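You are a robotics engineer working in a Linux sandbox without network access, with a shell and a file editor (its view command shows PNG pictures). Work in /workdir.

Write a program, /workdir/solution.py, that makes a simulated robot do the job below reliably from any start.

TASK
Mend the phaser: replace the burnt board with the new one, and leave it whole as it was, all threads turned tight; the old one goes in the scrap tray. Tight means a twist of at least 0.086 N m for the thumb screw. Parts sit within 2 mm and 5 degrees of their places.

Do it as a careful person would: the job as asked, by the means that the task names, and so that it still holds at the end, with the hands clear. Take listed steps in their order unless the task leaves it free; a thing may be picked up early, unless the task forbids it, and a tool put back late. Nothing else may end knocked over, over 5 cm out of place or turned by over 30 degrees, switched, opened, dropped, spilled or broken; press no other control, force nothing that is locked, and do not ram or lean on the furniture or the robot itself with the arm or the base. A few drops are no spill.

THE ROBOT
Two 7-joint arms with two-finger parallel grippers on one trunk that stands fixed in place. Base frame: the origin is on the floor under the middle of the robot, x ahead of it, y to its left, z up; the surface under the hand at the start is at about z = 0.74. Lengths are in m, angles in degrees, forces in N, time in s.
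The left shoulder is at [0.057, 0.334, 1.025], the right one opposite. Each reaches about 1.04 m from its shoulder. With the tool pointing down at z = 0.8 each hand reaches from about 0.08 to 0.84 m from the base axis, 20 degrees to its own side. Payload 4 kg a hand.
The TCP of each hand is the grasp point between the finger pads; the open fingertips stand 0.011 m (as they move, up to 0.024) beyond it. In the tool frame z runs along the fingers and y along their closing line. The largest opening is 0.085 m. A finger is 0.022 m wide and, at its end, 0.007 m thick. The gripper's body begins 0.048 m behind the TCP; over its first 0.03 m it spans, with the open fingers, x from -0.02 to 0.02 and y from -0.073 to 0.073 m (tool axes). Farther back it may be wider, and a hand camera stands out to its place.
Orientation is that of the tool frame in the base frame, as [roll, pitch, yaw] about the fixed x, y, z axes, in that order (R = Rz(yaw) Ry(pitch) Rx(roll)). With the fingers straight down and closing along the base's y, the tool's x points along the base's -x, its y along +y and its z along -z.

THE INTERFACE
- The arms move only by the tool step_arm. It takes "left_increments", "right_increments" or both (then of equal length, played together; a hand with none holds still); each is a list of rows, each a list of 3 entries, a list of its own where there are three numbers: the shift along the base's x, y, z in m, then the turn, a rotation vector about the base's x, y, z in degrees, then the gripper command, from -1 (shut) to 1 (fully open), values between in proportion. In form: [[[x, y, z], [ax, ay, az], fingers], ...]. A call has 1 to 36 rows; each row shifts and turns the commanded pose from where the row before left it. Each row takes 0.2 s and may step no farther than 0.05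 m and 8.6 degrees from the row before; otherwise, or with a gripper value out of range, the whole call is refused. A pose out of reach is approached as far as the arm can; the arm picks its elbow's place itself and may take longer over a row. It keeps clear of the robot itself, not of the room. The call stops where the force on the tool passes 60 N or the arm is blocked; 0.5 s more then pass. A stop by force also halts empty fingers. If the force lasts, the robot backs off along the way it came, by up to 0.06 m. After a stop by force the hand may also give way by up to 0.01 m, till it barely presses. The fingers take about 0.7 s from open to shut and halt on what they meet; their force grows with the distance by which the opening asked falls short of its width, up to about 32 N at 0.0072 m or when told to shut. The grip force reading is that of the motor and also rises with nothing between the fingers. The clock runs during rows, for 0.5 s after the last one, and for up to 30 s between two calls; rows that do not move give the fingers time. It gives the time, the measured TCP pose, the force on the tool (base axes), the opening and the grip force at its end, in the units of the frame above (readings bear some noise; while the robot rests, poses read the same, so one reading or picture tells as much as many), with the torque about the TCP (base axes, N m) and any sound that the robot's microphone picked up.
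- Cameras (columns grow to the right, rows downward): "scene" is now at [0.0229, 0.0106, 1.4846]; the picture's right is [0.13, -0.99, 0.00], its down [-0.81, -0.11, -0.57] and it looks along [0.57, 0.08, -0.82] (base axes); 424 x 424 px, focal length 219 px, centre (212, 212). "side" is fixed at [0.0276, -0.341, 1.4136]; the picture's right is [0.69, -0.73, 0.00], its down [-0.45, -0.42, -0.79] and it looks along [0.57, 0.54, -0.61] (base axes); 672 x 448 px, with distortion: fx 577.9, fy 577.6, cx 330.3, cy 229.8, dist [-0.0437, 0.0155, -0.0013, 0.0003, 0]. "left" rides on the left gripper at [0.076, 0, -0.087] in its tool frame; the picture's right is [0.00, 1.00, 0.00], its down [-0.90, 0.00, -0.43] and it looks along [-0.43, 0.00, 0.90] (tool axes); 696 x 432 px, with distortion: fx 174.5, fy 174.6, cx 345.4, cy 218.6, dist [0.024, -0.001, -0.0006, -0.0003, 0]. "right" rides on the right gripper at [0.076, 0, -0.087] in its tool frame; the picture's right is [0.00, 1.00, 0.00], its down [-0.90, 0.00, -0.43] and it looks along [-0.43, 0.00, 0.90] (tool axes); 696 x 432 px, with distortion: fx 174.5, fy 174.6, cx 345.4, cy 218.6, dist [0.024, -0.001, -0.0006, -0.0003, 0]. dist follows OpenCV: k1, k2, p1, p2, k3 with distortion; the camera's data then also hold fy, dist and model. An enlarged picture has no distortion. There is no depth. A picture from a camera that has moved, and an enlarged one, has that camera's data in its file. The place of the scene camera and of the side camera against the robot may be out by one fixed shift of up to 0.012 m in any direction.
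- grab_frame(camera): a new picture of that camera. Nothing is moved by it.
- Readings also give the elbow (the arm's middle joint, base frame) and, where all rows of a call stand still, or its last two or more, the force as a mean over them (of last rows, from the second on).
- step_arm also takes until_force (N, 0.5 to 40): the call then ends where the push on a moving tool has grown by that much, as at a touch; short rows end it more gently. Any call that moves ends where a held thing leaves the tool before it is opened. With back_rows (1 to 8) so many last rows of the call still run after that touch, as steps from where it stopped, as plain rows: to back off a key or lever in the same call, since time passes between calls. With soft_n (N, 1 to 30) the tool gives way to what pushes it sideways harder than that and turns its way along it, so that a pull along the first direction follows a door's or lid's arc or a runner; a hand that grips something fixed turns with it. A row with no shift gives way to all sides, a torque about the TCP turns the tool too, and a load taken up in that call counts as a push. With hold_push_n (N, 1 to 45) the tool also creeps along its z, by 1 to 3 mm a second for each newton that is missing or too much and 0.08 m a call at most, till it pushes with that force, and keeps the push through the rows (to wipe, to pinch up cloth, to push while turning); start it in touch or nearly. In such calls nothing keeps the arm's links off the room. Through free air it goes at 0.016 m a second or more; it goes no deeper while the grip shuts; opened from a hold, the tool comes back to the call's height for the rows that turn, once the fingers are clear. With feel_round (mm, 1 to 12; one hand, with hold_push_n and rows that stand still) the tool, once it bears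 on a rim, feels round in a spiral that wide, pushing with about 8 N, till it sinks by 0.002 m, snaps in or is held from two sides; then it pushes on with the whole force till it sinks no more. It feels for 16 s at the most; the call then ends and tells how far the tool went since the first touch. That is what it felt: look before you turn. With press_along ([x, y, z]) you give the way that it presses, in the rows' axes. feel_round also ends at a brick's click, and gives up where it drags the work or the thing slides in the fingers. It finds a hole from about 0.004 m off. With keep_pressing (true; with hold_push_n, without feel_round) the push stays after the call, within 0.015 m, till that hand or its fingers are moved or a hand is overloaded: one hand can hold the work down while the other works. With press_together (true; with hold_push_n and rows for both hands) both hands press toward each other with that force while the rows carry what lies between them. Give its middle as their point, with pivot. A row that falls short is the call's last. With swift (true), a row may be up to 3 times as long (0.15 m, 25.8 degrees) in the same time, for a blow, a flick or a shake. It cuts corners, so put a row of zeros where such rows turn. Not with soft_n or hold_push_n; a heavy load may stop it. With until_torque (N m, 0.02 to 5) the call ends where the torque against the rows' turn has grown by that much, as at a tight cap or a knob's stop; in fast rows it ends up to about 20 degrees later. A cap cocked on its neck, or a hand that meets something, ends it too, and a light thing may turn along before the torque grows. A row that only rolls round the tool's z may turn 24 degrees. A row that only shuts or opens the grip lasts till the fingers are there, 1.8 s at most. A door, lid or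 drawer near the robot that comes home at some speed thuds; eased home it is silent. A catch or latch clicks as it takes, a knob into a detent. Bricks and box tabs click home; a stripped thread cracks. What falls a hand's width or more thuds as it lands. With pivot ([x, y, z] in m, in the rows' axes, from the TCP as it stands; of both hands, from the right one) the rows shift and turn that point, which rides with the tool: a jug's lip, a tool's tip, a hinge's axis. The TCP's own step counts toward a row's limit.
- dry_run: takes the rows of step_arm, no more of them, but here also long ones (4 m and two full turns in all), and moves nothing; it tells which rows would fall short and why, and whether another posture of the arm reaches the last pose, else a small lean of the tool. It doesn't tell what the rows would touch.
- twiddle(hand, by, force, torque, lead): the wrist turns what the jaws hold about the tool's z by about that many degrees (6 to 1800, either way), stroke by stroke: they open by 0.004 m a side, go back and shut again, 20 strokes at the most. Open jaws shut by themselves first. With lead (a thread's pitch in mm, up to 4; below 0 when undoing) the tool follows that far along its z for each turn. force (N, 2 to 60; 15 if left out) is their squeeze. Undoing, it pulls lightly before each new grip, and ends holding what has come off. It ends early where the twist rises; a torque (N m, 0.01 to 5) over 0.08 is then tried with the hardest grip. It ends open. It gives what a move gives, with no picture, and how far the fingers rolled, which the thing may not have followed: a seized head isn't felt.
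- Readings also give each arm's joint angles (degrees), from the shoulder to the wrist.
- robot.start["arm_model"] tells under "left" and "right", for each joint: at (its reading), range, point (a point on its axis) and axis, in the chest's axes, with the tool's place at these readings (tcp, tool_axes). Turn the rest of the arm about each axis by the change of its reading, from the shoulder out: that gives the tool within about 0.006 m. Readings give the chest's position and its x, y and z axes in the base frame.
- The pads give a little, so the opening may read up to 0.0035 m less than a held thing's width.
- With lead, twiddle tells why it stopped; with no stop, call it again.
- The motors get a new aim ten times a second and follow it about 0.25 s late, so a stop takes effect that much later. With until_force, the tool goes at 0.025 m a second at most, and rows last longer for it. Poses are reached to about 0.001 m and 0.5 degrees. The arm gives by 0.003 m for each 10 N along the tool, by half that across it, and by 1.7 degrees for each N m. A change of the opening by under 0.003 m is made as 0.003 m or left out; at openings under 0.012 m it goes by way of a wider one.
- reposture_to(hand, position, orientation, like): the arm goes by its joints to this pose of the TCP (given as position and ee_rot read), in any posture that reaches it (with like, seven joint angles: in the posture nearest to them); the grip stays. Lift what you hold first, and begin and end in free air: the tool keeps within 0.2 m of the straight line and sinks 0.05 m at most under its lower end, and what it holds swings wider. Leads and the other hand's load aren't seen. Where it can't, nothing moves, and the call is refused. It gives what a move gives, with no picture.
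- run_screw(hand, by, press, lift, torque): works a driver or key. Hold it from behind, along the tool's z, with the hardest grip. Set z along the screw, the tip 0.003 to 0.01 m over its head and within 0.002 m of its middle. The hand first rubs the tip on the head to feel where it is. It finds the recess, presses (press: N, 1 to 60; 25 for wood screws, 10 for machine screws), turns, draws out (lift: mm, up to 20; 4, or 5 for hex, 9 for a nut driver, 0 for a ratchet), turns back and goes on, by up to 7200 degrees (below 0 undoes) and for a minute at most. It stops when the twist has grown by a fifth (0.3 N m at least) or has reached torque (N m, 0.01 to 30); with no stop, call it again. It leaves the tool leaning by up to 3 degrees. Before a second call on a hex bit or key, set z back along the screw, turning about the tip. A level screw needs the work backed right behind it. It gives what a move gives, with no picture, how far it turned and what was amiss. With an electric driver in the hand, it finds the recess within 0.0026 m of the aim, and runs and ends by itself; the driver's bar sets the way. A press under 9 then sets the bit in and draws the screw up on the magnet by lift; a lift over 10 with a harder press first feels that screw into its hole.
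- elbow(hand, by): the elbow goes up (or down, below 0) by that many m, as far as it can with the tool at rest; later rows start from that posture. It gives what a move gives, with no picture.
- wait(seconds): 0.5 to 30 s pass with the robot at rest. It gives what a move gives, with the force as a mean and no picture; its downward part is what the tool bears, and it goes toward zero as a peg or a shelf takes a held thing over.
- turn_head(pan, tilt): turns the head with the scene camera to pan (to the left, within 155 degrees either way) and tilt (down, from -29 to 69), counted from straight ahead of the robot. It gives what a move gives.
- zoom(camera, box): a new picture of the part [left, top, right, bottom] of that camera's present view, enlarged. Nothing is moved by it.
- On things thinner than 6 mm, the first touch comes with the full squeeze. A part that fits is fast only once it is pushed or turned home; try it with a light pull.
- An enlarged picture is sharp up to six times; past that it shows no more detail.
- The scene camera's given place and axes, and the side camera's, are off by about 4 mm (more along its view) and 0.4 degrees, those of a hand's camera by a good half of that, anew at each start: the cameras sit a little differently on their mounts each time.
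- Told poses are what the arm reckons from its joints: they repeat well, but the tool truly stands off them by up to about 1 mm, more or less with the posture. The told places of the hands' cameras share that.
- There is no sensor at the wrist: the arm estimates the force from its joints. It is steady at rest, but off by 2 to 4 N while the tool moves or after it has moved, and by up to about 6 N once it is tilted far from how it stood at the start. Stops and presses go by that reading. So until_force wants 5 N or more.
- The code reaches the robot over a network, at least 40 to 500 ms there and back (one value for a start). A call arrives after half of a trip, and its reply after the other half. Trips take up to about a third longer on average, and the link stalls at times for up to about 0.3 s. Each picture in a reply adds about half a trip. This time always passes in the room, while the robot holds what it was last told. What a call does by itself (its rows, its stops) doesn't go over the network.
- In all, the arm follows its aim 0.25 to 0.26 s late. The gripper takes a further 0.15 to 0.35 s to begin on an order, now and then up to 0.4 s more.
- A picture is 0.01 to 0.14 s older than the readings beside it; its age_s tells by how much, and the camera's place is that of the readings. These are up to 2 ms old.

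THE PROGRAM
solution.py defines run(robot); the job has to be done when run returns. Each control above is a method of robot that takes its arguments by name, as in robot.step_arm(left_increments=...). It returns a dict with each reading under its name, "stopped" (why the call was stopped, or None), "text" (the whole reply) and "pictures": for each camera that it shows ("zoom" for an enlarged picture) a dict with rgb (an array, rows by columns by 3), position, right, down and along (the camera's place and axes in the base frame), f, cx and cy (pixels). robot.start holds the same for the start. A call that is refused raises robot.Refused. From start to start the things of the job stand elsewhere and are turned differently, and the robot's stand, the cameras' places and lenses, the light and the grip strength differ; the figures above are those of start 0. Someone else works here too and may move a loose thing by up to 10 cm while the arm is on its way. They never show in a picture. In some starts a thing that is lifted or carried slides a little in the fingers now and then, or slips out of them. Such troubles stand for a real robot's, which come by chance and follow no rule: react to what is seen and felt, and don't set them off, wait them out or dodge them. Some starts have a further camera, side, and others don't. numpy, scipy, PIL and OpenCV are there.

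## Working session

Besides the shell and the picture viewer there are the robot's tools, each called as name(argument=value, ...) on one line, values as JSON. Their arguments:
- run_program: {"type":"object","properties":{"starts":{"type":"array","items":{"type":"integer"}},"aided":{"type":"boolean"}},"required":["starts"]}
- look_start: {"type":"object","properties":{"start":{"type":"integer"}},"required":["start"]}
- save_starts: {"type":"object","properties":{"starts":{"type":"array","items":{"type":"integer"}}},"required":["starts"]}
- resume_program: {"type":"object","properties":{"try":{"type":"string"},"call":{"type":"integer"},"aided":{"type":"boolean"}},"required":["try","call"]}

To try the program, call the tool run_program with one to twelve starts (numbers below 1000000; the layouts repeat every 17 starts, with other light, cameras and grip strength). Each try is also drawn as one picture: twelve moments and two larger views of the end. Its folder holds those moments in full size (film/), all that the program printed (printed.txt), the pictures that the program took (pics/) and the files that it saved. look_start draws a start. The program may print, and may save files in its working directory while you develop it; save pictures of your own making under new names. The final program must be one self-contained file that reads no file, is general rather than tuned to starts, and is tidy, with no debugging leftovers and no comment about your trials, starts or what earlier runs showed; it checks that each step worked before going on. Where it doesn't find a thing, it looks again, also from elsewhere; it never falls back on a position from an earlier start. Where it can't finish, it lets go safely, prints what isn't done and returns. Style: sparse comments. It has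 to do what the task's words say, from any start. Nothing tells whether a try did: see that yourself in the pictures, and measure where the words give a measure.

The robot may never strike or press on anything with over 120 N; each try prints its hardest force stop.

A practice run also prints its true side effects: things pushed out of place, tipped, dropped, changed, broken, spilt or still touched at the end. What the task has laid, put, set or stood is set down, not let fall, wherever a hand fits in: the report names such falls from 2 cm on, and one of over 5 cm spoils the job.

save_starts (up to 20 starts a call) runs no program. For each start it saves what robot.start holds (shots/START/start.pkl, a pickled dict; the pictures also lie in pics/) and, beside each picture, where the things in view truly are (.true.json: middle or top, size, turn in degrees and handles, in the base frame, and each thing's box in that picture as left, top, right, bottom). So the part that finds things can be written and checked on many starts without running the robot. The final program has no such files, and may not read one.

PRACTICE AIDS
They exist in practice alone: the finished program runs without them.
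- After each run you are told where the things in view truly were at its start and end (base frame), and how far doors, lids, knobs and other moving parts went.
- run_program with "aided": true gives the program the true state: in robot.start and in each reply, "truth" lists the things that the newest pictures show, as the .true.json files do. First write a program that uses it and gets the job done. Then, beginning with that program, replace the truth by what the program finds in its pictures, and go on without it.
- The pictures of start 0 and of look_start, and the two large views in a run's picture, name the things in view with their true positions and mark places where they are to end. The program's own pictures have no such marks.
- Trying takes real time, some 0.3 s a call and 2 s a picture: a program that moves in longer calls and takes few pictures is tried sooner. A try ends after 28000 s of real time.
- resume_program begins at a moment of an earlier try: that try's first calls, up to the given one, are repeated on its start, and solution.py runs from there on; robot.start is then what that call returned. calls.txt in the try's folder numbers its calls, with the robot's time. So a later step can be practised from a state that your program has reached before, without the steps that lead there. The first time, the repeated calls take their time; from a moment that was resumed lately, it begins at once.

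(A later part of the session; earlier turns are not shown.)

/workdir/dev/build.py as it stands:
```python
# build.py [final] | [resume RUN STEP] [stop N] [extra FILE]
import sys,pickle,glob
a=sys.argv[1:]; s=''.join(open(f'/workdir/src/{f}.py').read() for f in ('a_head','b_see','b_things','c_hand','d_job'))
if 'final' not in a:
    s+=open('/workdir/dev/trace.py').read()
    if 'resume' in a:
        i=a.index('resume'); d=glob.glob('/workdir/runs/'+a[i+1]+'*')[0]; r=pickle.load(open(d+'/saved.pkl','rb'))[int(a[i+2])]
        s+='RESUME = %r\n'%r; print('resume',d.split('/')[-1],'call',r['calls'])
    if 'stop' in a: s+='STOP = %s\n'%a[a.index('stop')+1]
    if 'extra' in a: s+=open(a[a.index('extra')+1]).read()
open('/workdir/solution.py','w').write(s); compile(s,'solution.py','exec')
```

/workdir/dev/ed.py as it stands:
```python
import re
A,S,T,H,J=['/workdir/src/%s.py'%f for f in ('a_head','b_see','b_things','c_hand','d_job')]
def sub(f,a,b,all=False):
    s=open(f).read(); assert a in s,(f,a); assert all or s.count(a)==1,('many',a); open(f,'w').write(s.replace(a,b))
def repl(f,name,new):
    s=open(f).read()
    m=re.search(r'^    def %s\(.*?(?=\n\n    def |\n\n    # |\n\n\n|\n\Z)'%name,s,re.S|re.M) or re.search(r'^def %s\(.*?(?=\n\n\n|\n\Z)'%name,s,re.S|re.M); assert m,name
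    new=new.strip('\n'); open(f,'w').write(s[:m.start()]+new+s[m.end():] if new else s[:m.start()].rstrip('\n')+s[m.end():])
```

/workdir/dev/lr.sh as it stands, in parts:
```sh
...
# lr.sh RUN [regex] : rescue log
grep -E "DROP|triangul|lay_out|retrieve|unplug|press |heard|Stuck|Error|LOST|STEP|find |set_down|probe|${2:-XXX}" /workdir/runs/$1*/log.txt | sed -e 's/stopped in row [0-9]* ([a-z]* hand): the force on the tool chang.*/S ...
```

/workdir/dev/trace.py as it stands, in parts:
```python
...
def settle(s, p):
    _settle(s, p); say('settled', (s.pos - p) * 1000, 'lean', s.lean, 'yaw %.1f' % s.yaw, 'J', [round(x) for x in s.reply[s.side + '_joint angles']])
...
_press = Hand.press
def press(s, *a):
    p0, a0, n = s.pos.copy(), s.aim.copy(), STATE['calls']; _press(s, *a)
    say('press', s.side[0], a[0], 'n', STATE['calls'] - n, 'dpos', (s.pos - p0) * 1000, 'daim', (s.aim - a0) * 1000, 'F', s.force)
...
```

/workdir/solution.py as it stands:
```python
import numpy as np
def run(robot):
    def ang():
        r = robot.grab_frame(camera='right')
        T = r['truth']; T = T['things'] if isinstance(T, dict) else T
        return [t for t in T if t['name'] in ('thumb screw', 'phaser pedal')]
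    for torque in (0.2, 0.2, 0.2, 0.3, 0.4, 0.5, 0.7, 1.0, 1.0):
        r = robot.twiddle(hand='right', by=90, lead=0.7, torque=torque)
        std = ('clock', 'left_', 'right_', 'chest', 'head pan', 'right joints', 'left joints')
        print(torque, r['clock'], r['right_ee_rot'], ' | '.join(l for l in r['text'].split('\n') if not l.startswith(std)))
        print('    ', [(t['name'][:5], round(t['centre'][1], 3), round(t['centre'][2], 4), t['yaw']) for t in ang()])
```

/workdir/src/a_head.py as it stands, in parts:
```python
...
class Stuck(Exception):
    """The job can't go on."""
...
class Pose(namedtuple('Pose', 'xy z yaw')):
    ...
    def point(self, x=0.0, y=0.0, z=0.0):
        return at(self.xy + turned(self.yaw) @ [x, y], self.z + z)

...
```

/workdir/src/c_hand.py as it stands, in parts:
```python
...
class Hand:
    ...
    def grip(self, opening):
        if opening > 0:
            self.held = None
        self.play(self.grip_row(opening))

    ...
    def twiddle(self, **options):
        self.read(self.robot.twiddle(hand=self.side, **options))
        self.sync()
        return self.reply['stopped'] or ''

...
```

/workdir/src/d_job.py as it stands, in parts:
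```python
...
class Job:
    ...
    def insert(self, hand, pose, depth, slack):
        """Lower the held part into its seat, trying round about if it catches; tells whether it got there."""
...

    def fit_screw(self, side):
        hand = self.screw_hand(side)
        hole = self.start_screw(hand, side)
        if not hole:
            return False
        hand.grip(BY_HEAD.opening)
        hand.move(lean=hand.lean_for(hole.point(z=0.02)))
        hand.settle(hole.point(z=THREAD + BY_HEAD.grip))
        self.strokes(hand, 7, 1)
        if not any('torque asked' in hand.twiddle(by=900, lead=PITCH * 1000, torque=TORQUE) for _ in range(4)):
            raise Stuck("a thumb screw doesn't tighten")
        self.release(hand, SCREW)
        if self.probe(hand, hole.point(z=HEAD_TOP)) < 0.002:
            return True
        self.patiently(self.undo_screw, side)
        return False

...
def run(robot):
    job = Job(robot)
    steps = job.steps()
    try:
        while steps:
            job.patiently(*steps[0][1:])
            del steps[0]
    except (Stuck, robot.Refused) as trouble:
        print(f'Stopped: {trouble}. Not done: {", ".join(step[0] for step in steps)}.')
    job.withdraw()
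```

resume_program(try="037_start55", call=310, aided=true)

```text
start 55: the program ran to its end; ended at 1011 s after 18 calls; force stops 0; side effects: none; picture: runs/042_start55/film.png
truly, at the start (base frame, m): back plate middle [0.7, -0.06, 0.813], turned -90.0 degrees; new board middle [0.589, 0.098, 0.752], turned 140.0 degrees; thumb screw middle [0.7, -0.007, 0.813], turned -90.0 degrees; thumb screw middle [0.7, -0.112, 0.813], turned -90.0 degrees; scrap top [0.762, -0.243, 0.744], turned -90.0 degrees; screw block middle [0.655, -0.23, 0.749], turned -90.0 degrees; pole piece middle [0.682, -0.346, 0.759], turned -90.0 degrees; pole piece middle [0.682, -0.378, 0.759], turned -90.0 degrees; pole piece middle [0.682, -0.41, 0.759], turned -90.0 degrees; pole piece middle [0.718, -0.346, 0.759], turned -90.0 degrees; pole piece middle [0.682, -0.442, 0.759], turned -90.0 degrees; pole piece middle [0.718, -0.378, 0.759], turned -90.0 degrees; pole block middle [0.7, -0.394, 0.748], turned -90.0 degrees; pole piece middle [0.718, -0.41, 0.759], turned -90.0 degrees; pole piece middle [0.718, -0.442, 0.759], turned -90.0 degrees; phaser pedal middle [0.7, -0.06, 0.783], turned -90.0 degrees
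truly, at the end (base frame, m): back plate middle [0.7, -0.06, 0.813], turned -90.0 degrees; thumb screw middle [0.7, -0.008, 0.813], turned 85.0 degrees; thumb screw middle [0.7, -0.113, 0.813], turned 6.0 degrees; burnt board middle [0.761, -0.242, 0.756], turned -90.0 degrees; scrap top [0.762, -0.243, 0.744], turned -90.0 degrees; phaser pedal middle [0.7, -0.06, 0.783], turned -91.0 degrees; screw block middle [0.656, -0.23, 0.749], turned -90.0 degrees; scrap tray middle [0.762, -0.243, 0.751], turned -90.0 degrees; pole piece middle [0.718, -0.346, 0.759], turned -90.0 degrees; pole piece middle [0.682, -0.346, 0.759], turned -90.0 degrees; leaflet middle [0.962, -0.05, 0.873], turned -88.0 degrees; pole piece middle [0.718, -0.378, 0.759], turned -90.0 degrees; pole piece middle [0.682, -0.378, 0.759], turned -90.0 degrees; pole block middle [0.7, -0.394, 0.748], turned -90.0 degrees; pole piece middle [0.718, -0.41, 0.759], turned -90.0 degrees; pole piece middle [0.682, -0.41, 0.759], turned -90.0 degrees
0.2 861.2 [179.9, 0.1, -118.3] fingers rolled: 28.0 | strokes: 2 | stopped: the twist at the wrist rose to the torque asked for
     [('thumb', -0.007, 0.813, 86.0), ('thumb', -0.112, 0.813, 49.0), ('phase', -0.06, 0.783, -89.0)]
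0.2 872.9 [179.8, 0.1, -126.6] fingers rolled: 2.0 | strokes: 2 | stopped: the twist at the wrist rose to the torque asked for
     [('thumb', -0.007, 0.813, 86.0), ('thumb', -0.112, 0.813, 41.0), ('phase', -0.06, 0.783, -90.0)]
0.2 884.8 [179.8, 0.1, -131.8] fingers rolled: 2.0 | strokes: 2 | stopped: the twist at the wrist rose to the torque asked for
     [('thumb', -0.007, 0.813, 86.0), ('thumb', -0.112, 0.813, 37.0), ('phase', -0.06, 0.783, -90.0)]
0.3 910.5 [180.0, 0.0, -128.1] fingers rolled: 90.0 | strokes: 3
     [('thumb', -0.007, 0.813, 85.0), ('thumb', -0.112, 0.813, 26.0), ('phase', -0.059, 0.783, -91.0)]
0.4 935.7 [-179.9, 0.2, -120.9] fingers rolled: 90.0 | strokes: 2
     [('thumb', -0.008, 0.813, 86.0), ('thumb', -0.113, 0.813, 20.0), ('phase', -0.06, 0.783, -90.0)]
0.5 952.4 [180.0, 0.3, -150.3] fingers rolled: 90.0 | strokes: 2
     [('thumb', -0.007, 0.813, 85.0), ('thumb', -0.112, 0.813, 16.0), ('phase', -0.06, 0.783, -90.0)]
0.7 974.7 [180.0, 0.1, -120.4] fingers rolled: 90.0 | strokes: 2
     [('thumb', -0.008, 0.813, 86.0), ('thumb', -0.113, 0.813, 12.0), ('phase', -0.06, 0.783, -90.0)]
1.0 989.0 [180.0, 0.1, -150.3] fingers rolled: 90.0 | strokes: 2
     [('thumb', -0.007, 0.813, 85.0), ('thumb', -0.112, 0.813, 9.0), ('phase', -0.06, 0.783, -90.0)]
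1.0 1010.7 [180.0, 0.1, -120.0] fingers rolled: 90.0 | strokes: 2
     [('thumb', -0.008, 0.813, 85.0), ('thumb', -0.113, 0.813, 6.0), ('phase', -0.06, 0.783, -91.0)]
```

```bash
cd /workdir && cp -r src /tmp/src_v3 && python - <<'EOF'
import sys; sys.path.insert(0,'dev')
from ed import *
sub(J,"""        if not any('torque asked' in hand.twiddle(by=900, lead=PITCH * 1000, torque=TORQUE) for _ in range(4)):
            raise Stuck("a thumb screw doesn't tighten")
""","""        self.tighten(hand)
""")
sub(J,"""    def fit_screw(self, side):""","""    def tighten(self, hand):
        \"\"\"Turn a screw until its twist has halted the fingers at once twice running, since one stop may be noise.\"\"\"
        halts = 0
        for _ in range(9):
            reached = 'torque asked' in hand.twiddle(by=720, lead=PITCH * 1000, torque=TORQUE)
            halts = halts + 1 if reached and abs(hand.reply['fingers rolled']) < 12 else 0
            if halts == 2:
                return
        raise Stuck("a thumb screw doesn't tighten")

    def fit_screw(self, side):""")
EOF
python dev/build.py resume 037_start55 7
```

```text
resume 037_start55 call 236
```

```bash
cd /workdir && python dev/build.py
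```

```text
(no output)
```

run_program(starts=[54,55,56,61], aided=true)

```text
start 54: the program ran to its end; ended at 378 s after 128 calls; force stops 0; side effects: fp burnt is still touched; picture: runs/043_start54/film.png
truly, at the start (base frame, m): back plate middle [0.6, -0.01, 0.813], turned -90.0 degrees; new board middle [0.663, 0.225, 0.752], turned -143.0 degrees; thumb screw middle [0.6, 0.043, 0.813], turned -90.0 degrees; thumb screw middle [0.6, -0.062, 0.813], turned -90.0 degrees; scrap top [0.662, -0.193, 0.744], turned -90.0 degrees; phaser pedal middle [0.6, -0.01, 0.783], turned -90.0 degrees; bone top nut middle [0.565, 0.401, 0.753], turned 0.0 degrees; bush nut middle [0.545, 0.449, 0.752], turned -39.0 degrees; bush washer middle [0.583, 0.449, 0.757], turned -90.0 degrees; screw block middle [0.555, -0.18, 0.749], turned -90.0 degrees; pole piece middle [0.582, -0.296, 0.759], turned -90.0 degrees; bush nut middle [0.545, 0.491, 0.752], turned -56.0 degrees; bush washer middle [0.583, 0.491, 0.757], turned -90.0 degrees; fittings board middle [0.565, 0.485, 0.748], turned -90.0 degrees; pole piece middle [0.582, -0.328, 0.759], turned -90.0 degrees; pole piece middle [0.618, -0.296, 0.759], turned -90.0 degrees
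truly, at the end (base frame, m): back plate middle [0.446, -0.007, 0.748], turned -90.0 degrees; new board middle [0.663, 0.225, 0.752], turned -143.0 degrees; thumb screw middle [0.555, -0.158, 0.759], turned 91.0 degrees; thumb screw middle [0.554, -0.203, 0.759], turned 90.0 degrees; burnt board middle [0.6, 0.004, 0.792], turned -90.0 degrees; scrap top [0.662, -0.193, 0.744], turned -90.0 degrees; phaser pedal middle [0.6, -0.01, 0.783], turned -90.0 degrees; screw block middle [0.555, -0.18, 0.749], turned -90.0 degrees; scrap tray middle [0.662, -0.193, 0.751], turned -90.0 degrees; pole piece middle [0.582, -0.296, 0.759], turned -90.0 degrees; pole piece middle [0.618, -0.296, 0.759], turned -90.0 degrees; leaflet middle [0.937, -0.029, 0.873], turned -98.0 degrees; pole piece middle [0.582, -0.328, 0.759], turned -90.0 degrees; pole piece middle [0.618, -0.328, 0.759], turned -90.0 degrees; pole block middle [0.6, -0.344, 0.748], turned -90.0 degrees; bush nut middle [0.545, 0.449, 0.752], turned -39.0 degrees
EXC TypeError("press() got an unexpected keyword argument 'give'")

start 55: the program ran to its end; ended at 380 s after 119 calls; force stops 0; side effects: fp burnt is still touched; picture: runs/043_start55/film.png
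truly, at the start (base frame, m): back plate middle [0.7, -0.06, 0.813], turned -90.0 degrees; new board middle [0.589, 0.098, 0.752], turned 140.0 degrees; thumb screw middle [0.7, -0.007, 0.813], turned -90.0 degrees; thumb screw middle [0.7, -0.112, 0.813], turned -90.0 degrees; scrap top [0.762, -0.243, 0.744], turned -90.0 degrees; screw block middle [0.655, -0.23, 0.749], turned -90.0 degrees; pole piece middle [0.682, -0.346, 0.759], turned -90.0 degrees; pole piece middle [0.682, -0.378, 0.759], turned -90.0 degrees; pole piece middle [0.682, -0.41, 0.759], turned -90.0 degrees; pole piece middle [0.718, -0.346, 0.759], turned -90.0 degrees; pole piece middle [0.682, -0.442, 0.759], turned -90.0 degrees; pole piece middle [0.718, -0.378, 0.759], turned -90.0 degrees; pole block middle [0.7, -0.394, 0.748], turned -90.0 degrees; pole piece middle [0.718, -0.41, 0.759], turned -90.0 degrees; pole piece middle [0.718, -0.442, 0.759], turned -90.0 degrees; phaser pedal middle [0.7, -0.06, 0.783], turned -90.0 degrees
truly, at the end (base frame, m): back plate middle [0.555, -0.062, 0.748], turned -90.0 degrees; new board middle [0.589, 0.098, 0.752], turned 140.0 degrees; thumb screw middle [0.655, -0.208, 0.759], turned 92.0 degrees; thumb screw middle [0.655, -0.252, 0.759], turned 87.0 degrees; burnt board middle [0.7, -0.046, 0.792], turned -90.0 degrees; scrap top [0.762, -0.243, 0.744], turned -90.0 degrees; phaser pedal middle [0.7, -0.06, 0.783], turned -90.0 degrees; screw block middle [0.655, -0.23, 0.749], turned -90.0 degrees; scrap tray middle [0.762, -0.243, 0.751], turned -90.0 degrees; leaflet middle [0.962, -0.05, 0.873], turned -88.0 degrees; pole piece middle [0.682, -0.346, 0.759], turned -90.0 degrees; pole piece middle [0.718, -0.346, 0.759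], turned -90.0 degrees; pole piece middle [0.682, -0.378, 0.759], turned -90.0 degrees; pole piece middle [0.718, -0.378, 0.759], turned -90.0 degrees; pole block middle [0.7, -0.394, 0.748], turned -90.0 degrees; maple spacer middle [0.786, -0.398, 0.754], turned -90.0 degrees
EXC TypeError("press() got an unexpected keyword argument 'give'")

start 56: the program ran to its end; ended at 356 s after 128 calls; force stops 0; side effects: fp burnt is still touched; picture: runs/043_start56/film.png
truly, at the start (base frame, m): back plate middle [0.55, -0.01, 0.813], turned -90.0 degrees; new board middle [0.44, 0.178, 0.752], turned -11.0 degrees; thumb screw middle [0.55, 0.043, 0.813], turned -90.0 degrees; thumb screw middle [0.55, -0.063, 0.813], turned -90.0 degrees; scrap top [0.612, -0.193, 0.744], turned -90.0 degrees; screw block middle [0.505, -0.18, 0.749], turned -90.0 degrees; phaser pedal middle [0.55, -0.01, 0.783], turned -90.0 degrees; pole piece middle [0.532, -0.296, 0.759], turned -90.0 degrees; scrap tray middle [0.612, -0.193, 0.751], turned -90.0 degrees; pole piece middle [0.568, -0.296, 0.759], turned -90.0 degrees; pole piece middle [0.532, -0.328, 0.759], turned -90.0 degrees; pole piece middle [0.568, -0.328, 0.759], turned -90.0 degrees; pole piece middle [0.532, -0.36, 0.759], turned -90.0 degrees; pole block middle [0.55, -0.344, 0.748], turned -90.0 degrees; pole piece middle [0.568, -0.36, 0.759], turned -90.0 degrees; maple spacer middle [0.636, -0.348, 0.754], turned -90.0 degrees
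truly, at the end (base frame, m): back plate middle [0.4, -0.008, 0.748], turned -90.0 degrees; new board middle [0.44, 0.178, 0.752], turned -11.0 degrees; thumb screw middle [0.504, -0.158, 0.759], turned 94.0 degrees; thumb screw middle [0.504, -0.203, 0.759], turned 90.0 degrees; burnt board middle [0.55, 0.004, 0.792], turned -90.0 degrees; scrap top [0.612, -0.193, 0.744], turned -90.0 degrees; phaser pedal middle [0.55, -0.01, 0.783], turned -90.0 degrees; screw block middle [0.505, -0.18, 0.749], turned -90.0 degrees; scrap tray middle [0.612, -0.193, 0.751], turned -90.0 degrees; leaflet middle [0.807, 0.05, 0.873], turned -94.0 degrees; pole piece middle [0.568, -0.296, 0.759], turned -90.0 degrees; pole piece middle [0.532, -0.296, 0.759], turned -90.0 degrees; pole piece middle [0.568, -0.328, 0.759], turned -90.0 degrees; pole piece middle [0.532, -0.328, 0.759], turned -90.0 degrees; bone top nut middle [0.515, 0.401, 0.753], turned 0.0 degrees; bush nut middle [0.495, 0.449, 0.752], turned -39.0 degrees
EXC TypeError("press() got an unexpected keyword argument 'give'")

start 61: the program ran to its end; ended at 415 s after 127 calls; force stops 0; side effects: fp burnt is still touched; picture: runs/043_start61/film.png
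truly, at the start (base frame, m): back plate middle [0.7, -0.06, 0.813], turned -90.0 degrees; new board middle [0.716, 0.142, 0.752], turned -166.0 degrees; thumb screw middle [0.7, -0.007, 0.813], turned -90.0 degrees; thumb screw middle [0.7, -0.112, 0.813], turned -90.0 degrees; scrap top [0.762, -0.243, 0.744], turned -90.0 degrees; bone top nut middle [0.665, 0.351, 0.753], turned 0.0 degrees; bush nut middle [0.645, 0.399, 0.752], turned -39.0 degrees; bush washer middle [0.683, 0.399, 0.757], turned -90.0 degrees; screw block middle [0.655, -0.23, 0.749], turned -90.0 degrees; bush nut middle [0.645, 0.441, 0.752], turned -56.0 degrees; pole piece middle [0.682, -0.346, 0.759], turned -90.0 degrees; pole piece middle [0.682, -0.378, 0.759], turned -90.0 degrees; fittings board middle [0.665, 0.435, 0.748], turned -90.0 degrees; bush washer middle [0.683, 0.441, 0.757], turned -90.0 degrees; phaser pedal middle [0.7, -0.06, 0.783], turned -90.0 degrees; pole piece middle [0.682, -0.41, 0.759], turned -90.0 degrees
truly, at the end (base frame, m): back plate middle [0.55, -0.058, 0.748], turned -90.0 degrees; new board middle [0.716, 0.142, 0.752], turned -166.0 degrees; thumb screw middle [0.655, -0.208, 0.759], turned 101.0 degrees; thumb screw middle [0.654, -0.252, 0.759], turned 88.0 degrees; burnt board middle [0.7, -0.045, 0.792], turned -90.0 degrees; scrap top [0.762, -0.243, 0.744], turned -90.0 degrees; phaser pedal middle [0.7, -0.059, 0.783], turned -90.0 degrees; screw block middle [0.655, -0.23, 0.749], turned -90.0 degrees; scrap tray middle [0.762, -0.243, 0.751], turned -90.0 degrees; leaflet middle [0.933, -0.047, 0.873], turned -90.0 degrees; pole piece middle [0.682, -0.346, 0.759], turned -90.0 degrees; pole piece middle [0.718, -0.346, 0.759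], turned -90.0 degrees; pole piece middle [0.682, -0.378, 0.759], turned -90.0 degrees; pole piece middle [0.718, -0.378, 0.759], turned -90.0 degrees; pole block middle [0.7, -0.394, 0.748], turned -90.0 degrees; maple spacer middle [0.786, -0.398, 0.754], turned -90.0 degrees
EXC TypeError("press() got an unexpected keyword argument 'give'")
```

```bash
cd /workdir && sed -i 's/^def press(s, \*a):/def press(s, *a, **k):/; s/_press(s, \*a)$/_press(s, *a, **k)/' dev/trace.py && grep -n "_press" dev/trace.py && python dev/build.py
```

```text
89:_press = Hand.press
91:    p0, a0, n = s.pos.copy(), s.aim.copy(), STATE['calls']; _press(s, *a, **k)
```

run_program(starts=[54,55,56,61], aided=true)

```text
start 54: the program ran to its end; ended at 893 s after 318 calls; force stops 0; side effects: none; picture: runs/044_start54/film.png
truly, at the start (base frame, m): back plate middle [0.6, -0.01, 0.813], turned -90.0 degrees; new board middle [0.663, 0.225, 0.752], turned -143.0 degrees; thumb screw middle [0.6, 0.043, 0.813], turned -90.0 degrees; thumb screw middle [0.6, -0.062, 0.813], turned -90.0 degrees; scrap top [0.662, -0.193, 0.744], turned -90.0 degrees; phaser pedal middle [0.6, -0.01, 0.783], turned -90.0 degrees; bone top nut middle [0.565, 0.401, 0.753], turned 0.0 degrees; bush nut middle [0.545, 0.449, 0.752], turned -39.0 degrees; bush washer middle [0.583, 0.449, 0.757], turned -90.0 degrees; screw block middle [0.555, -0.18, 0.749], turned -90.0 degrees; pole piece middle [0.582, -0.296, 0.759], turned -90.0 degrees; bush nut middle [0.545, 0.491, 0.752], turned -56.0 degrees; bush washer middle [0.583, 0.491, 0.757], turned -90.0 degrees; fittings board middle [0.565, 0.485, 0.748], turned -90.0 degrees; pole piece middle [0.582, -0.328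, 0.759], turned -90.0 degrees; pole piece middle [0.618, -0.296, 0.759], turned -90.0 degrees
truly, at the end (base frame, m): back plate middle [0.599, -0.009, 0.813], turned -90.0 degrees; new board middle [0.6, 0.005, 0.792], turned -90.0 degrees; thumb screw middle [0.599, 0.043, 0.813], turned 46.0 degrees; thumb screw middle [0.599, -0.062, 0.813], turned 34.0 degrees; burnt board middle [0.66, -0.193, 0.756], turned -90.0 degrees; scrap top [0.662, -0.193, 0.744], turned -90.0 degrees; bush nut middle [0.545, 0.449, 0.752], turned -39.0 degrees; bone top nut middle [0.565, 0.401, 0.753], turned 0.0 degrees; pole piece middle [0.582, -0.36, 0.759], turned -90.0 degrees; pole piece middle [0.582, -0.328, 0.759], turned -90.0 degrees; pole piece middle [0.582, -0.392, 0.759], turned -90.0 degrees; pole piece middle [0.582, -0.296, 0.759], turned -90.0 degrees; bush nut middle [0.545, 0.491, 0.752], turned -56.0 degrees; ukulele neck middle [0.46, 0.598, 0.767], turned -90.0 degrees; bush washer middle [0.583, 0.449, 0.757], turned -90.0 degrees; pole block middle [0.6, -0.344, 0.748], turned -90.0 degrees
ran through at 892 s

start 55: the program ran to its end; ended at 900 s after 314 calls; force stops 0; side effects: none; picture: runs/044_start55/film.png
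truly, at the start (base frame, m): back plate middle [0.7, -0.06, 0.813], turned -90.0 degrees; new board middle [0.589, 0.098, 0.752], turned 140.0 degrees; thumb screw middle [0.7, -0.007, 0.813], turned -90.0 degrees; thumb screw middle [0.7, -0.112, 0.813], turned -90.0 degrees; scrap top [0.762, -0.243, 0.744], turned -90.0 degrees; screw block middle [0.655, -0.23, 0.749], turned -90.0 degrees; pole piece middle [0.682, -0.346, 0.759], turned -90.0 degrees; pole piece middle [0.682, -0.378, 0.759], turned -90.0 degrees; pole piece middle [0.682, -0.41, 0.759], turned -90.0 degrees; pole piece middle [0.718, -0.346, 0.759], turned -90.0 degrees; pole piece middle [0.682, -0.442, 0.759], turned -90.0 degrees; pole piece middle [0.718, -0.378, 0.759], turned -90.0 degrees; pole block middle [0.7, -0.394, 0.748], turned -90.0 degrees; pole piece middle [0.718, -0.41, 0.759], turned -90.0 degrees; pole piece middle [0.718, -0.442, 0.759], turned -90.0 degrees; phaser pedal middle [0.7, -0.06, 0.783], turned -90.0 degrees
truly, at the end (base frame, m): back plate middle [0.7, -0.06, 0.813], turned -90.0 degrees; new board middle [0.7, -0.046, 0.792], turned -90.0 degrees; thumb screw middle [0.699, -0.007, 0.813], turned 43.0 degrees; thumb screw middle [0.7, -0.112, 0.813], turned 36.0 degrees; burnt board middle [0.76, -0.243, 0.756], turned -90.0 degrees; scrap top [0.763, -0.243, 0.744], turned -90.0 degrees; ukulele neck middle [0.56, 0.548, 0.767], turned -90.0 degrees; neck stand middle [0.56, 0.532, 0.748], turned -90.0 degrees; bush nut middle [0.645, 0.399, 0.752], turned -39.0 degrees; bush nut middle [0.645, 0.441, 0.752], turned -56.0 degrees; bone top nut middle [0.665, 0.351, 0.753], turned 0.0 degrees; bush nut middle [0.645, 0.483, 0.752], turned -73.0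 degrees; pole piece middle [0.682, -0.346, 0.759], turned -90.0 degrees; pole piece middle [0.682, -0.378, 0.759], turned -90.0 degrees; pole piece middle [0.682, -0.41, 0.759], turned -90.0 degrees; bush washer middle [0.683, 0.399, 0.757], turned -90.0 degrees
ran through at 900 s

start 56: the program ran to its end; ended at 825 s after 311 calls; force stops 0; side effects: none; picture: runs/044_start56/film.png
truly, at the start (base frame, m): back plate middle [0.55, -0.01, 0.813], turned -90.0 degrees; new board middle [0.44, 0.178, 0.752], turned -11.0 degrees; thumb screw middle [0.55, 0.043, 0.813], turned -90.0 degrees; thumb screw middle [0.55, -0.063, 0.813], turned -90.0 degrees; scrap top [0.612, -0.193, 0.744], turned -90.0 degrees; screw block middle [0.505, -0.18, 0.749], turned -90.0 degrees; phaser pedal middle [0.55, -0.01, 0.783], turned -90.0 degrees; pole piece middle [0.532, -0.296, 0.759], turned -90.0 degrees; scrap tray middle [0.612, -0.193, 0.751], turned -90.0 degrees; pole piece middle [0.568, -0.296, 0.759], turned -90.0 degrees; pole piece middle [0.532, -0.328, 0.759], turned -90.0 degrees; pole piece middle [0.568, -0.328, 0.759], turned -90.0 degrees; pole piece middle [0.532, -0.36, 0.759], turned -90.0 degrees; pole block middle [0.55, -0.344, 0.748], turned -90.0 degrees; pole piece middle [0.568, -0.36, 0.759], turned -90.0 degrees; maple spacer middle [0.636, -0.348, 0.754], turned -90.0 degrees
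truly, at the end (base frame, m): back plate middle [0.55, -0.01, 0.813], turned -90.0 degrees; new board middle [0.549, 0.004, 0.792], turned -90.0 degrees; thumb screw middle [0.549, 0.042, 0.813], turned 54.0 degrees; thumb screw middle [0.55, -0.063, 0.813], turned 39.0 degrees; burnt board middle [0.61, -0.193, 0.756], turned -90.0 degrees; scrap top [0.612, -0.193, 0.744], turned -90.0 degrees; pole piece middle [0.532, -0.36, 0.759], turned -90.0 degrees; bone top nut middle [0.515, 0.401, 0.753], turned 0.0 degrees; pole piece middle [0.532, -0.392, 0.759], turned -90.0 degrees; pole piece middle [0.532, -0.328, 0.759], turned -90.0 degrees; bush nut middle [0.495, 0.449, 0.752], turned -39.0 degrees; pole piece middle [0.532, -0.296, 0.759], turned -90.0 degrees; bush washer middle [0.533, 0.449, 0.757], turned -90.0 degrees; bush nut middle [0.495, 0.491, 0.752], turned -56.0 degrees; pole piece middle [0.568, -0.36, 0.759], turned -90.0 degrees; pole block middle [0.55, -0.344, 0.748], turned -90.0 degrees
ran through at 825 s

start 61: the program ran to its end; ended at 981 s after 323 calls; force stops 0; side effects: none; picture: runs/044_start61/film.png
truly, at the start (base frame, m): back plate middle [0.7, -0.06, 0.813], turned -90.0 degrees; new board middle [0.716, 0.142, 0.752], turned -166.0 degrees; thumb screw middle [0.7, -0.007, 0.813], turned -90.0 degrees; thumb screw middle [0.7, -0.112, 0.813], turned -90.0 degrees; scrap top [0.762, -0.243, 0.744], turned -90.0 degrees; bone top nut middle [0.665, 0.351, 0.753], turned 0.0 degrees; bush nut middle [0.645, 0.399, 0.752], turned -39.0 degrees; bush washer middle [0.683, 0.399, 0.757], turned -90.0 degrees; screw block middle [0.655, -0.23, 0.749], turned -90.0 degrees; bush nut middle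 [0.645, 0.441, 0.752], turned -56.0 degrees; pole piece middle [0.682, -0.346, 0.759], turned -90.0 degrees; pole piece middle [0.682, -0.378, 0.759], turned -90.0 degrees; fittings board middle [0.665, 0.435, 0.748], turned -90.0 degrees; bush washer middle [0.683, 0.441, 0.757], turned -90.0 degrees; phaser pedal middle [0.7, -0.06, 0.783], turned -90.0 degrees; pole piece middle [0.682, -0.41, 0.759], turned -90.0 degrees
truly, at the end (base frame, m): back plate middle [0.7, -0.059, 0.813], turned -90.0 degrees; new board middle [0.699, -0.045, 0.792], turned -90.0 degrees; thumb screw middle [0.699, -0.007, 0.813], turned 60.0 degrees; thumb screw middle [0.7, -0.112, 0.813], turned 46.0 degrees; burnt board middle [0.761, -0.242, 0.756], turned -90.0 degrees; scrap top [0.762, -0.243, 0.744], turned -90.0 degrees; ukulele neck middle [0.56, 0.548, 0.767], turned -90.0 degrees; neck stand middle [0.56, 0.532, 0.748], turned -90.0 degrees; bush nut middle [0.645, 0.399, 0.752], turned -39.0 degrees; bush nut middle [0.645, 0.441, 0.752], turned -56.0 degrees; bone top nut middle [0.665, 0.351, 0.753], turned 0.0 degrees; bush nut middle [0.645, 0.483, 0.752], turned -73.0 degrees; pole piece middle [0.682, -0.346, 0.759], turned -90.0 degrees; pole piece middle [0.682, -0.378, 0.759], turned -90.0 degrees; pole piece middle [0.682, -0.41, 0.759], turned -90.0 degrees; bush washer middle [0.683, 0.399, 0.757], turned -90.0 degrees
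ran through at 980 s
```

```bash
cd /workdir && python dev/dg.py 044 && for s in 54 55 56 61; do echo == $s; grep -E "press [LR]|'by': 720" runs/044_start$s/log.txt | sed -e 's/  */ /g' -e "s/{'hand.*}//" -e 's/the twist at the wrist rose to the//' | cut -c1-200; done
```

```text
044_start54 probes -0.4 -0.3 0.1 -0.2 -0.1 | s1 slid [-1.6, 0.3, 0.0, 0.0]
044_start55 probes 0.4 0.3 1.0 0.9 0.6 | 
044_start56 probes -0.8 -1.0 -0.5 -0.4 -0.4 | 
044_start61 probes -0.5 -0.3 0.4 -0.2 -0.0 | s1 slid [-1.9, 0.7, 0.0, 0.0]
== 54
 676 #261 * r  [600.5 42.5 814.2] [179.7, -0.1, 12.7] F [0.4, 1.3, 0.0] w 0.0252 fingers rolled: 295.0 | strokes: 4 | stopped:  torque asked for
 687 #262 * r  [600.6 42.3 814.3] [179.8, 0.0, 6.7] F [-0.2, 0.3, 0.6] w 0.0252 fingers rolled: 3.0 | strokes: 2 | stopped:  torque asked for
 699 #263 * r  [600.3 42.2 814.5] [179.9, 0.0, 0.4] F [-0.7, 0.7, -0.6] w 0.0252 fingers rolled: 2.0 | strokes: 2 | stopped:  torque asked for
 850 #305 * r  [600.1 -62.1 812.9] [180.0, 0.3, 24.3] F [0.3, 0.4, 0.2] w 0.0252 fingers rolled: 289.0 | strokes: 4 | stopped:  torque asked for
 862 #306 * r  [600. -62. 812.7] [179.9, 0.2, 21.3] F [-0.7, 0.9, 1.5] w 0.0252 fingers rolled: 2.0 | strokes: 2 | stopped:  torque asked for
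 873 #307 * r  [599.7 -62.3 812.1] [179.9, 0.2, 16.7] F [0.0, -0.3, 0.5] w 0.0252 fingers rolled: 2.0 | strokes: 2 | stopped:  torque asked for
== 55
 675 #254 * r  [699.8 -6.8 813.6] [179.8, -1.7, 35.8] F [0.6, 2.1, -1.4] w 0.0252 fingers rolled: 270.0 | strokes: 4 | stopped:  torque asked for
 687 #255 * r  [700.6 -6.6 813.6] [180.0, -1.6, 29.6] F [0.5, 2.0, -1.7] w 0.0252 fingers rolled: 2.0 | strokes: 2 | stopped:  torque asked for
 699 #256 * r  [701.1 -6.7 813.6] [-180.0, -1.5, 25.7] F [1.5, 1.2, -0.2] w 0.0252 fingers rolled: 2.0 | strokes: 2 | stopped:  torque asked for
 859 #301 * r  [ 700.5 -112.5 814.1] [179.8, -0.1, 25.6] F [0.6, -0.1, -1.3] w 0.0252 fingers rolled: 289.0 | strokes: 4 | stopped:  torque asked for
 870 #302 * r  [ 699.6 -112.1 814.2] [179.8, -0.1, 21.4] F [1.2, 0.7, -0.8] w 0.0252 fingers rolled: 2.0 | strokes: 2 | stopped:  torque asked for
 882 #303 * r  [ 699.4 -112.2 814.3] [179.8, -0.2, 18.6] F [1.3, 0.7, -1.3] w 0.0252 fingers rolled: 2.0 | strokes: 2 | stopped:  torque asked for
== 56
 617 #253 * r  [550.8 42.6 815.1] [-179.7, 0.5, 18.6] F [-2.2, -0.4, 0.9] w 0.0252 fingers rolled: 305.0 | strokes: 4 | stopped:  torque asked for
 628 #254 * r  [551.9 42.8 815.3] [-179.8, 0.5, 11.7] F [-2.0, 0.1, -0.8] w 0.0252 fingers rolled: 2.0 | strokes: 2 | stopped:  torque asked for
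 640 #255 * r  [553.3 43. 815.3] [-179.8, 0.6, 6.6] F [-2.2, -0.9, 0.7] w 0.0252 fingers rolled: 2.0 | strokes: 2 | stopped:  torque asked for
 785 #298 * r  [550.9 -61.8 814.2] [-179.7, 0.0, -28.5] F [-3.3, -0.7, 0.1] w 0.0252 fingers rolled: 273.0 | strokes: 4 | stopped:  torque asked for
 796 #299 * r  [550.4 -62.3 814.3] [-179.7, -0.1, -34.4] F [-1.3, -1.3, 0.5] w 0.0252 fingers rolled: 2.0 | strokes: 2 | stopped:  torque asked for
 808 #300 * r  [550.4 -62.2 814.4] [-179.8, 0.0, -38.6] F [-2.1, 0.9, 1.5] w 0.0252 fingers rolled: 2.0 | strokes: 2 | stopped:  torque asked for
== 61
 748 #266 * r  [699.4 -7.4 812.9] [-179.6, -1.2, 25.3] F [-1.3, 0.2, 1.0] w 0.0252 fingers rolled: 295.0 | strokes: 4 | stopped:  torque asked for
 760 #267 * r  [699.6 -7.4 812.7] [-179.4, -1.2, 19.3] F [-1.0, -0.6, 0.5] w 0.0252 fingers rolled: 2.0 | strokes: 2 | stopped:  torque asked for
 772 #268 * r  [699.9 -7.4 812.5] [-179.3, -1.0, 14.3] F [-0.8, 0.2, 0.3] w 0.0252 fingers rolled: 2.0 | strokes: 2 | stopped:  torque asked for
 935 #310 * r  [ 700.9 -110.9 813.6] [179.9, -0.2, 13.4] F [-0.9, -1.2, 0.3] w 0.0252 fingers rolled: 289.0 | strokes: 4 | stopped:  torque asked for
 947 #311 * r  [ 700.9 -111.1 813.7] [-179.9, -0.2, 5.5] F [0.0, -1.8, 0.4] w 0.0252 fingers rolled: 2.0 | strokes: 2 | stopped:  torque asked for
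 960 #312 * r  [ 701.4 -111.1 813.8] [-179.9, -0.2, 0.6] F [-0.6, -1.4, 0.5] w 0.0252 fingers rolled: 2.0 | strokes: 2 | stopped:  torque asked for
```

View /workdir/runs/044_start61/film.png

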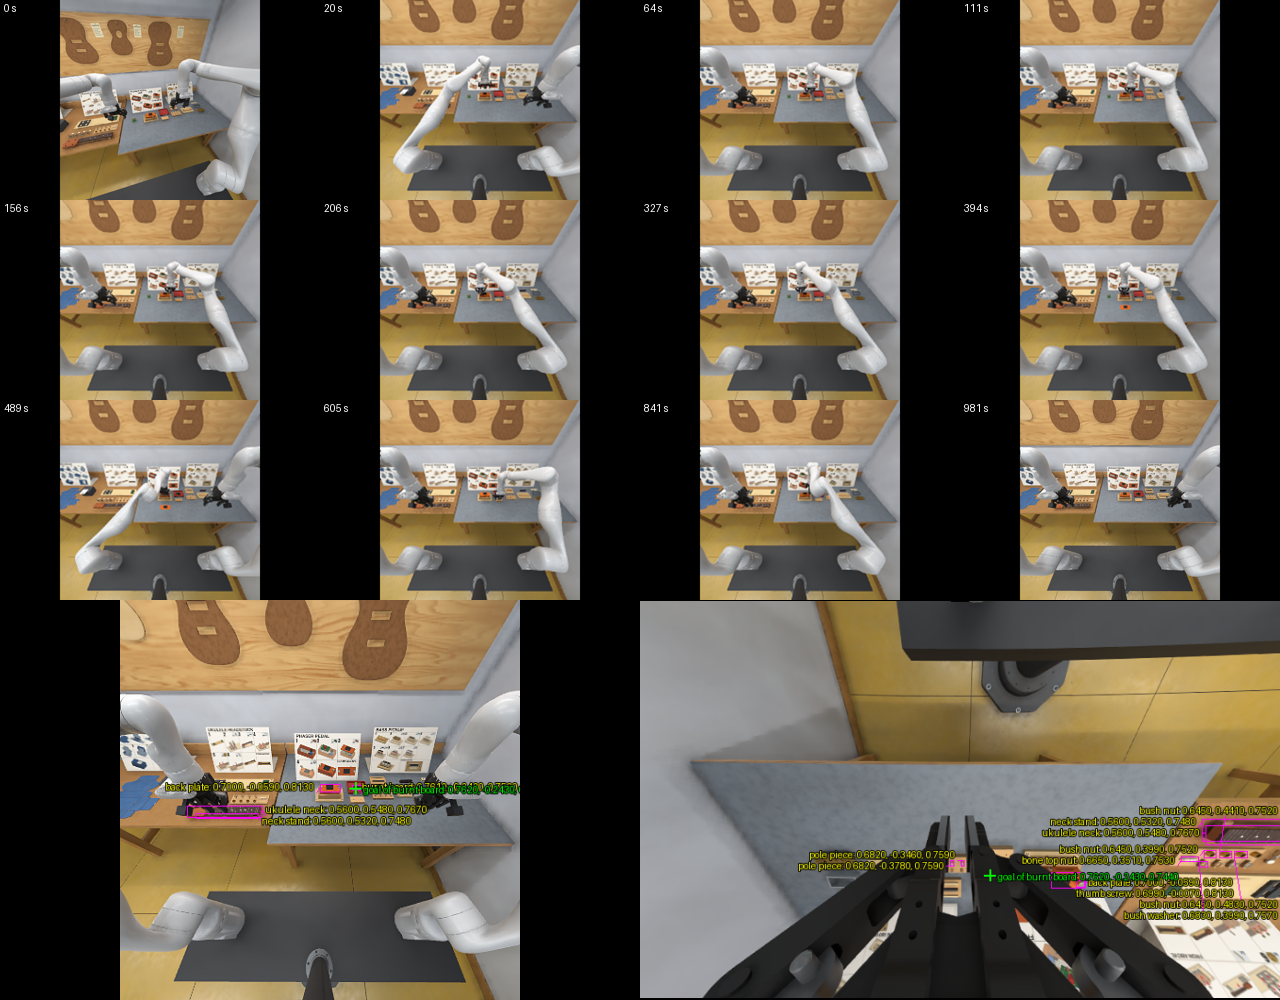

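```bash
cd /workdir && for s in 54 55 56 61; do echo == $s; grep -E " press [lr]" runs/044_start$s/log.txt | sed -e 's/  */ /g' | cut -c1-200; done; for p in 02 03; do python dev/dg.py $p 2>/dev/null | cut -d'|' -f1 | awk 'NF>=6'; done
```

```text
== 54
 384 #135 press l 22 n 7 dpos [ 0.6 -0.8 -5.8] daim [ -1.2 2.6 -21. ] F [ 1.9 -2.5 23.9]
 454 #175 press l 19 n 4 dpos [ 0.2 -0.3 -6.4] daim [ 0.1 2. -12. ] F [ 1.2 -0.6 15.4]
 474 #189 press l 30 n 8 dpos [ 0. -0. -0.2] daim [ -5.2 3.2 -24. ] F [-1.6 1.4 33.3]
== 55
 388 #127 press l 22 n 7 dpos [ 2.1 -0.8 -1.3] daim [ -5.4 0.7 -21. ] F [ 3.5 -0.1 23. ]
 457 #168 press r 19 n 4 dpos [-0.3 0. -6.1] daim [ -2.1 0.2 -12. ] F [ 1.4 0.8 10.4]
 477 #183 press r 30 n 9 dpos [ 0.4 -0. 0.2] daim [ -5.4 -2.5 -27. ] F [-1.3 -0.8 31.1]
== 56
 355 #129 press l 22 n 5 dpos [ 1.3 -0.4 -1.6] daim [ -2.3 0.6 -15. ] F [ 6.3 1.9 22.8]
 420 #173 press r 19 n 4 dpos [-0.6 -0. -6. ] daim [ -1.6 -1.3 -12. ] F [-1.7 0.4 15. ]
 437 #186 press r 30 n 7 dpos [-0. 0. -0.2] daim [ -5.1 -3.3 -21. ] F [-1.4 -0.1 30.8]
== 61
 420 #135 press l 22 n 8 dpos [ 1.6 -0.4 -1.6] daim [ -6.4 1.3 -24. ] F [ 5.9 -3.3 23.9]
 505 #181 press l 19 n 4 dpos [ 0.1 -0.2 -5.7] daim [ -1.5 1.6 -12. ] F [ 0.7 0.6 11.7]
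 541 #199 press r 30 n 9 dpos [0.1 0.1 0. ] daim [ -5.1 -4.8 -27. ] F [ 0.1 0.8 30.7]
022_start0 probes -0.5 0.3 0.2 0.1 
022_start1 probes -0.3 -0.2 -0.5 -0.5 
022_start6 probes -0.5 0.3 -0.9 0.0 
022_start13 probes -1.0 0.2 -0.4 -1.1 
024_start17 probes -0.3 0.4 -0.1 -0.4 
024_start19 probes -0.6 0.1 -0.2 -0.2 
024_start20 probes -0.5 0.5 -0.3 -0.1 
024_start21 probes -0.9 -0.2 -0.7 -0.7 
024_start23 probes -0.6 0.4 -0.3 -0.2 
024_start26 probes -0.3 0.5 0.1 0.1 
024_start27 probes 1.6 0.3 -0.3 -0.2 
024_start28 probes -0.6 0.4 -0.4 -0.3 
024_start29 probes 0.2 0.2 -0.2 -0.3 
024_start30 probes -0.7 0.3 -0.1 0.8 
024_start33 probes -0.5 0.5 -0.1 -0.1 
025_start18 probes -0.7 -0.8 0.4 -0.0 -0.1 
025_start35 probes -1.2 -0.8 0.3 -0.3 -0.4 
025_start37 probes -0.2 -0.0 1.2 0.7 1.0 
025_start38 probes 4.9 4.7 4.9 4.0 4.9 4.1 
025_start39 probes -0.5 -0.4 0.4 0.3 0.0 
025_start41 probes -1.0 -1.0 -0.1 -0.9 -0.7 
025_start42 probes -0.5 -0.4 0.4 -0.1 0.2 
025_start44 probes -0.6 -0.5 0.4 -0.4 -0.2 
025_start47 probes -0.7 -0.6 0.1 -0.3 -0.9 
025_start48 probes -0.9 -0.6 -0.0 -0.2 -0.2 
025_start49 probes -0.6 -0.5 0.2 -0.5 -0.3 
```

```bash
cd /workdir && python - <<'EOF'
import sys; sys.path.insert(0,'dev')
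from ed import *
repl(J,'tighten','''
    def tighten(self, hand, hole):
        """Turn a screw until its twist has halted the fingers at once twice running, since one stop may be noise."""
        halts = 0
        for _ in range(9):
            reached = 'torque asked' in hand.twiddle(by=720, lead=PITCH * 1000, torque=TORQUE)
            halts = halts + 1 if reached and abs(hand.reply['fingers rolled']) < 12 else 0
            if halts == 2:
                return
            hand.grip(BY_HEAD.opening)
            hand.settle(hole.point(z=BY_HEAD.grip))
        raise Stuck("a thumb screw doesn't tighten")
''')
sub(J,"self.tighten(hand)\n","self.tighten(hand, hole)\n")
sub(J,"""    except (Stuck, robot.Refused) as trouble:
        print(f'Stopped""","""    except Exception as trouble:
        print(f'Stopped""")
EOF
sed -n 120,160p dev/trace.py
```

```text
_pat = Job.patiently
def patiently(job, *a):
    if isinstance(a[0], int):
        SAVED[a[0]] = dict(step=a[0], calls=STATE['calls'], state=plain(snapshot(job))); STATE['step'] = a[0]; say('=== STEP', a[0], a[1]); a = a[2:]
    try: return _pat(job, *a)
    except Exception: say(traceback.format_exc().split('\n')[-2]); raise
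Job.patiently = patiently
_run = run
def run(robot):
    try: _run(Spy(robot)); print('ran through at %.0f s' % STATE['clock'])
    except Exception as e:
        say(traceback.format_exc()); print('EXC', repr(e)[:200])
    finally:
        pickle.dump(PICS, open('pics.pkl', 'wb')); pickle.dump(SAVED, open('saved.pkl', 'wb'))
```

```bash
cd /workdir && python dev/build.py
```

```text
(no output)
```

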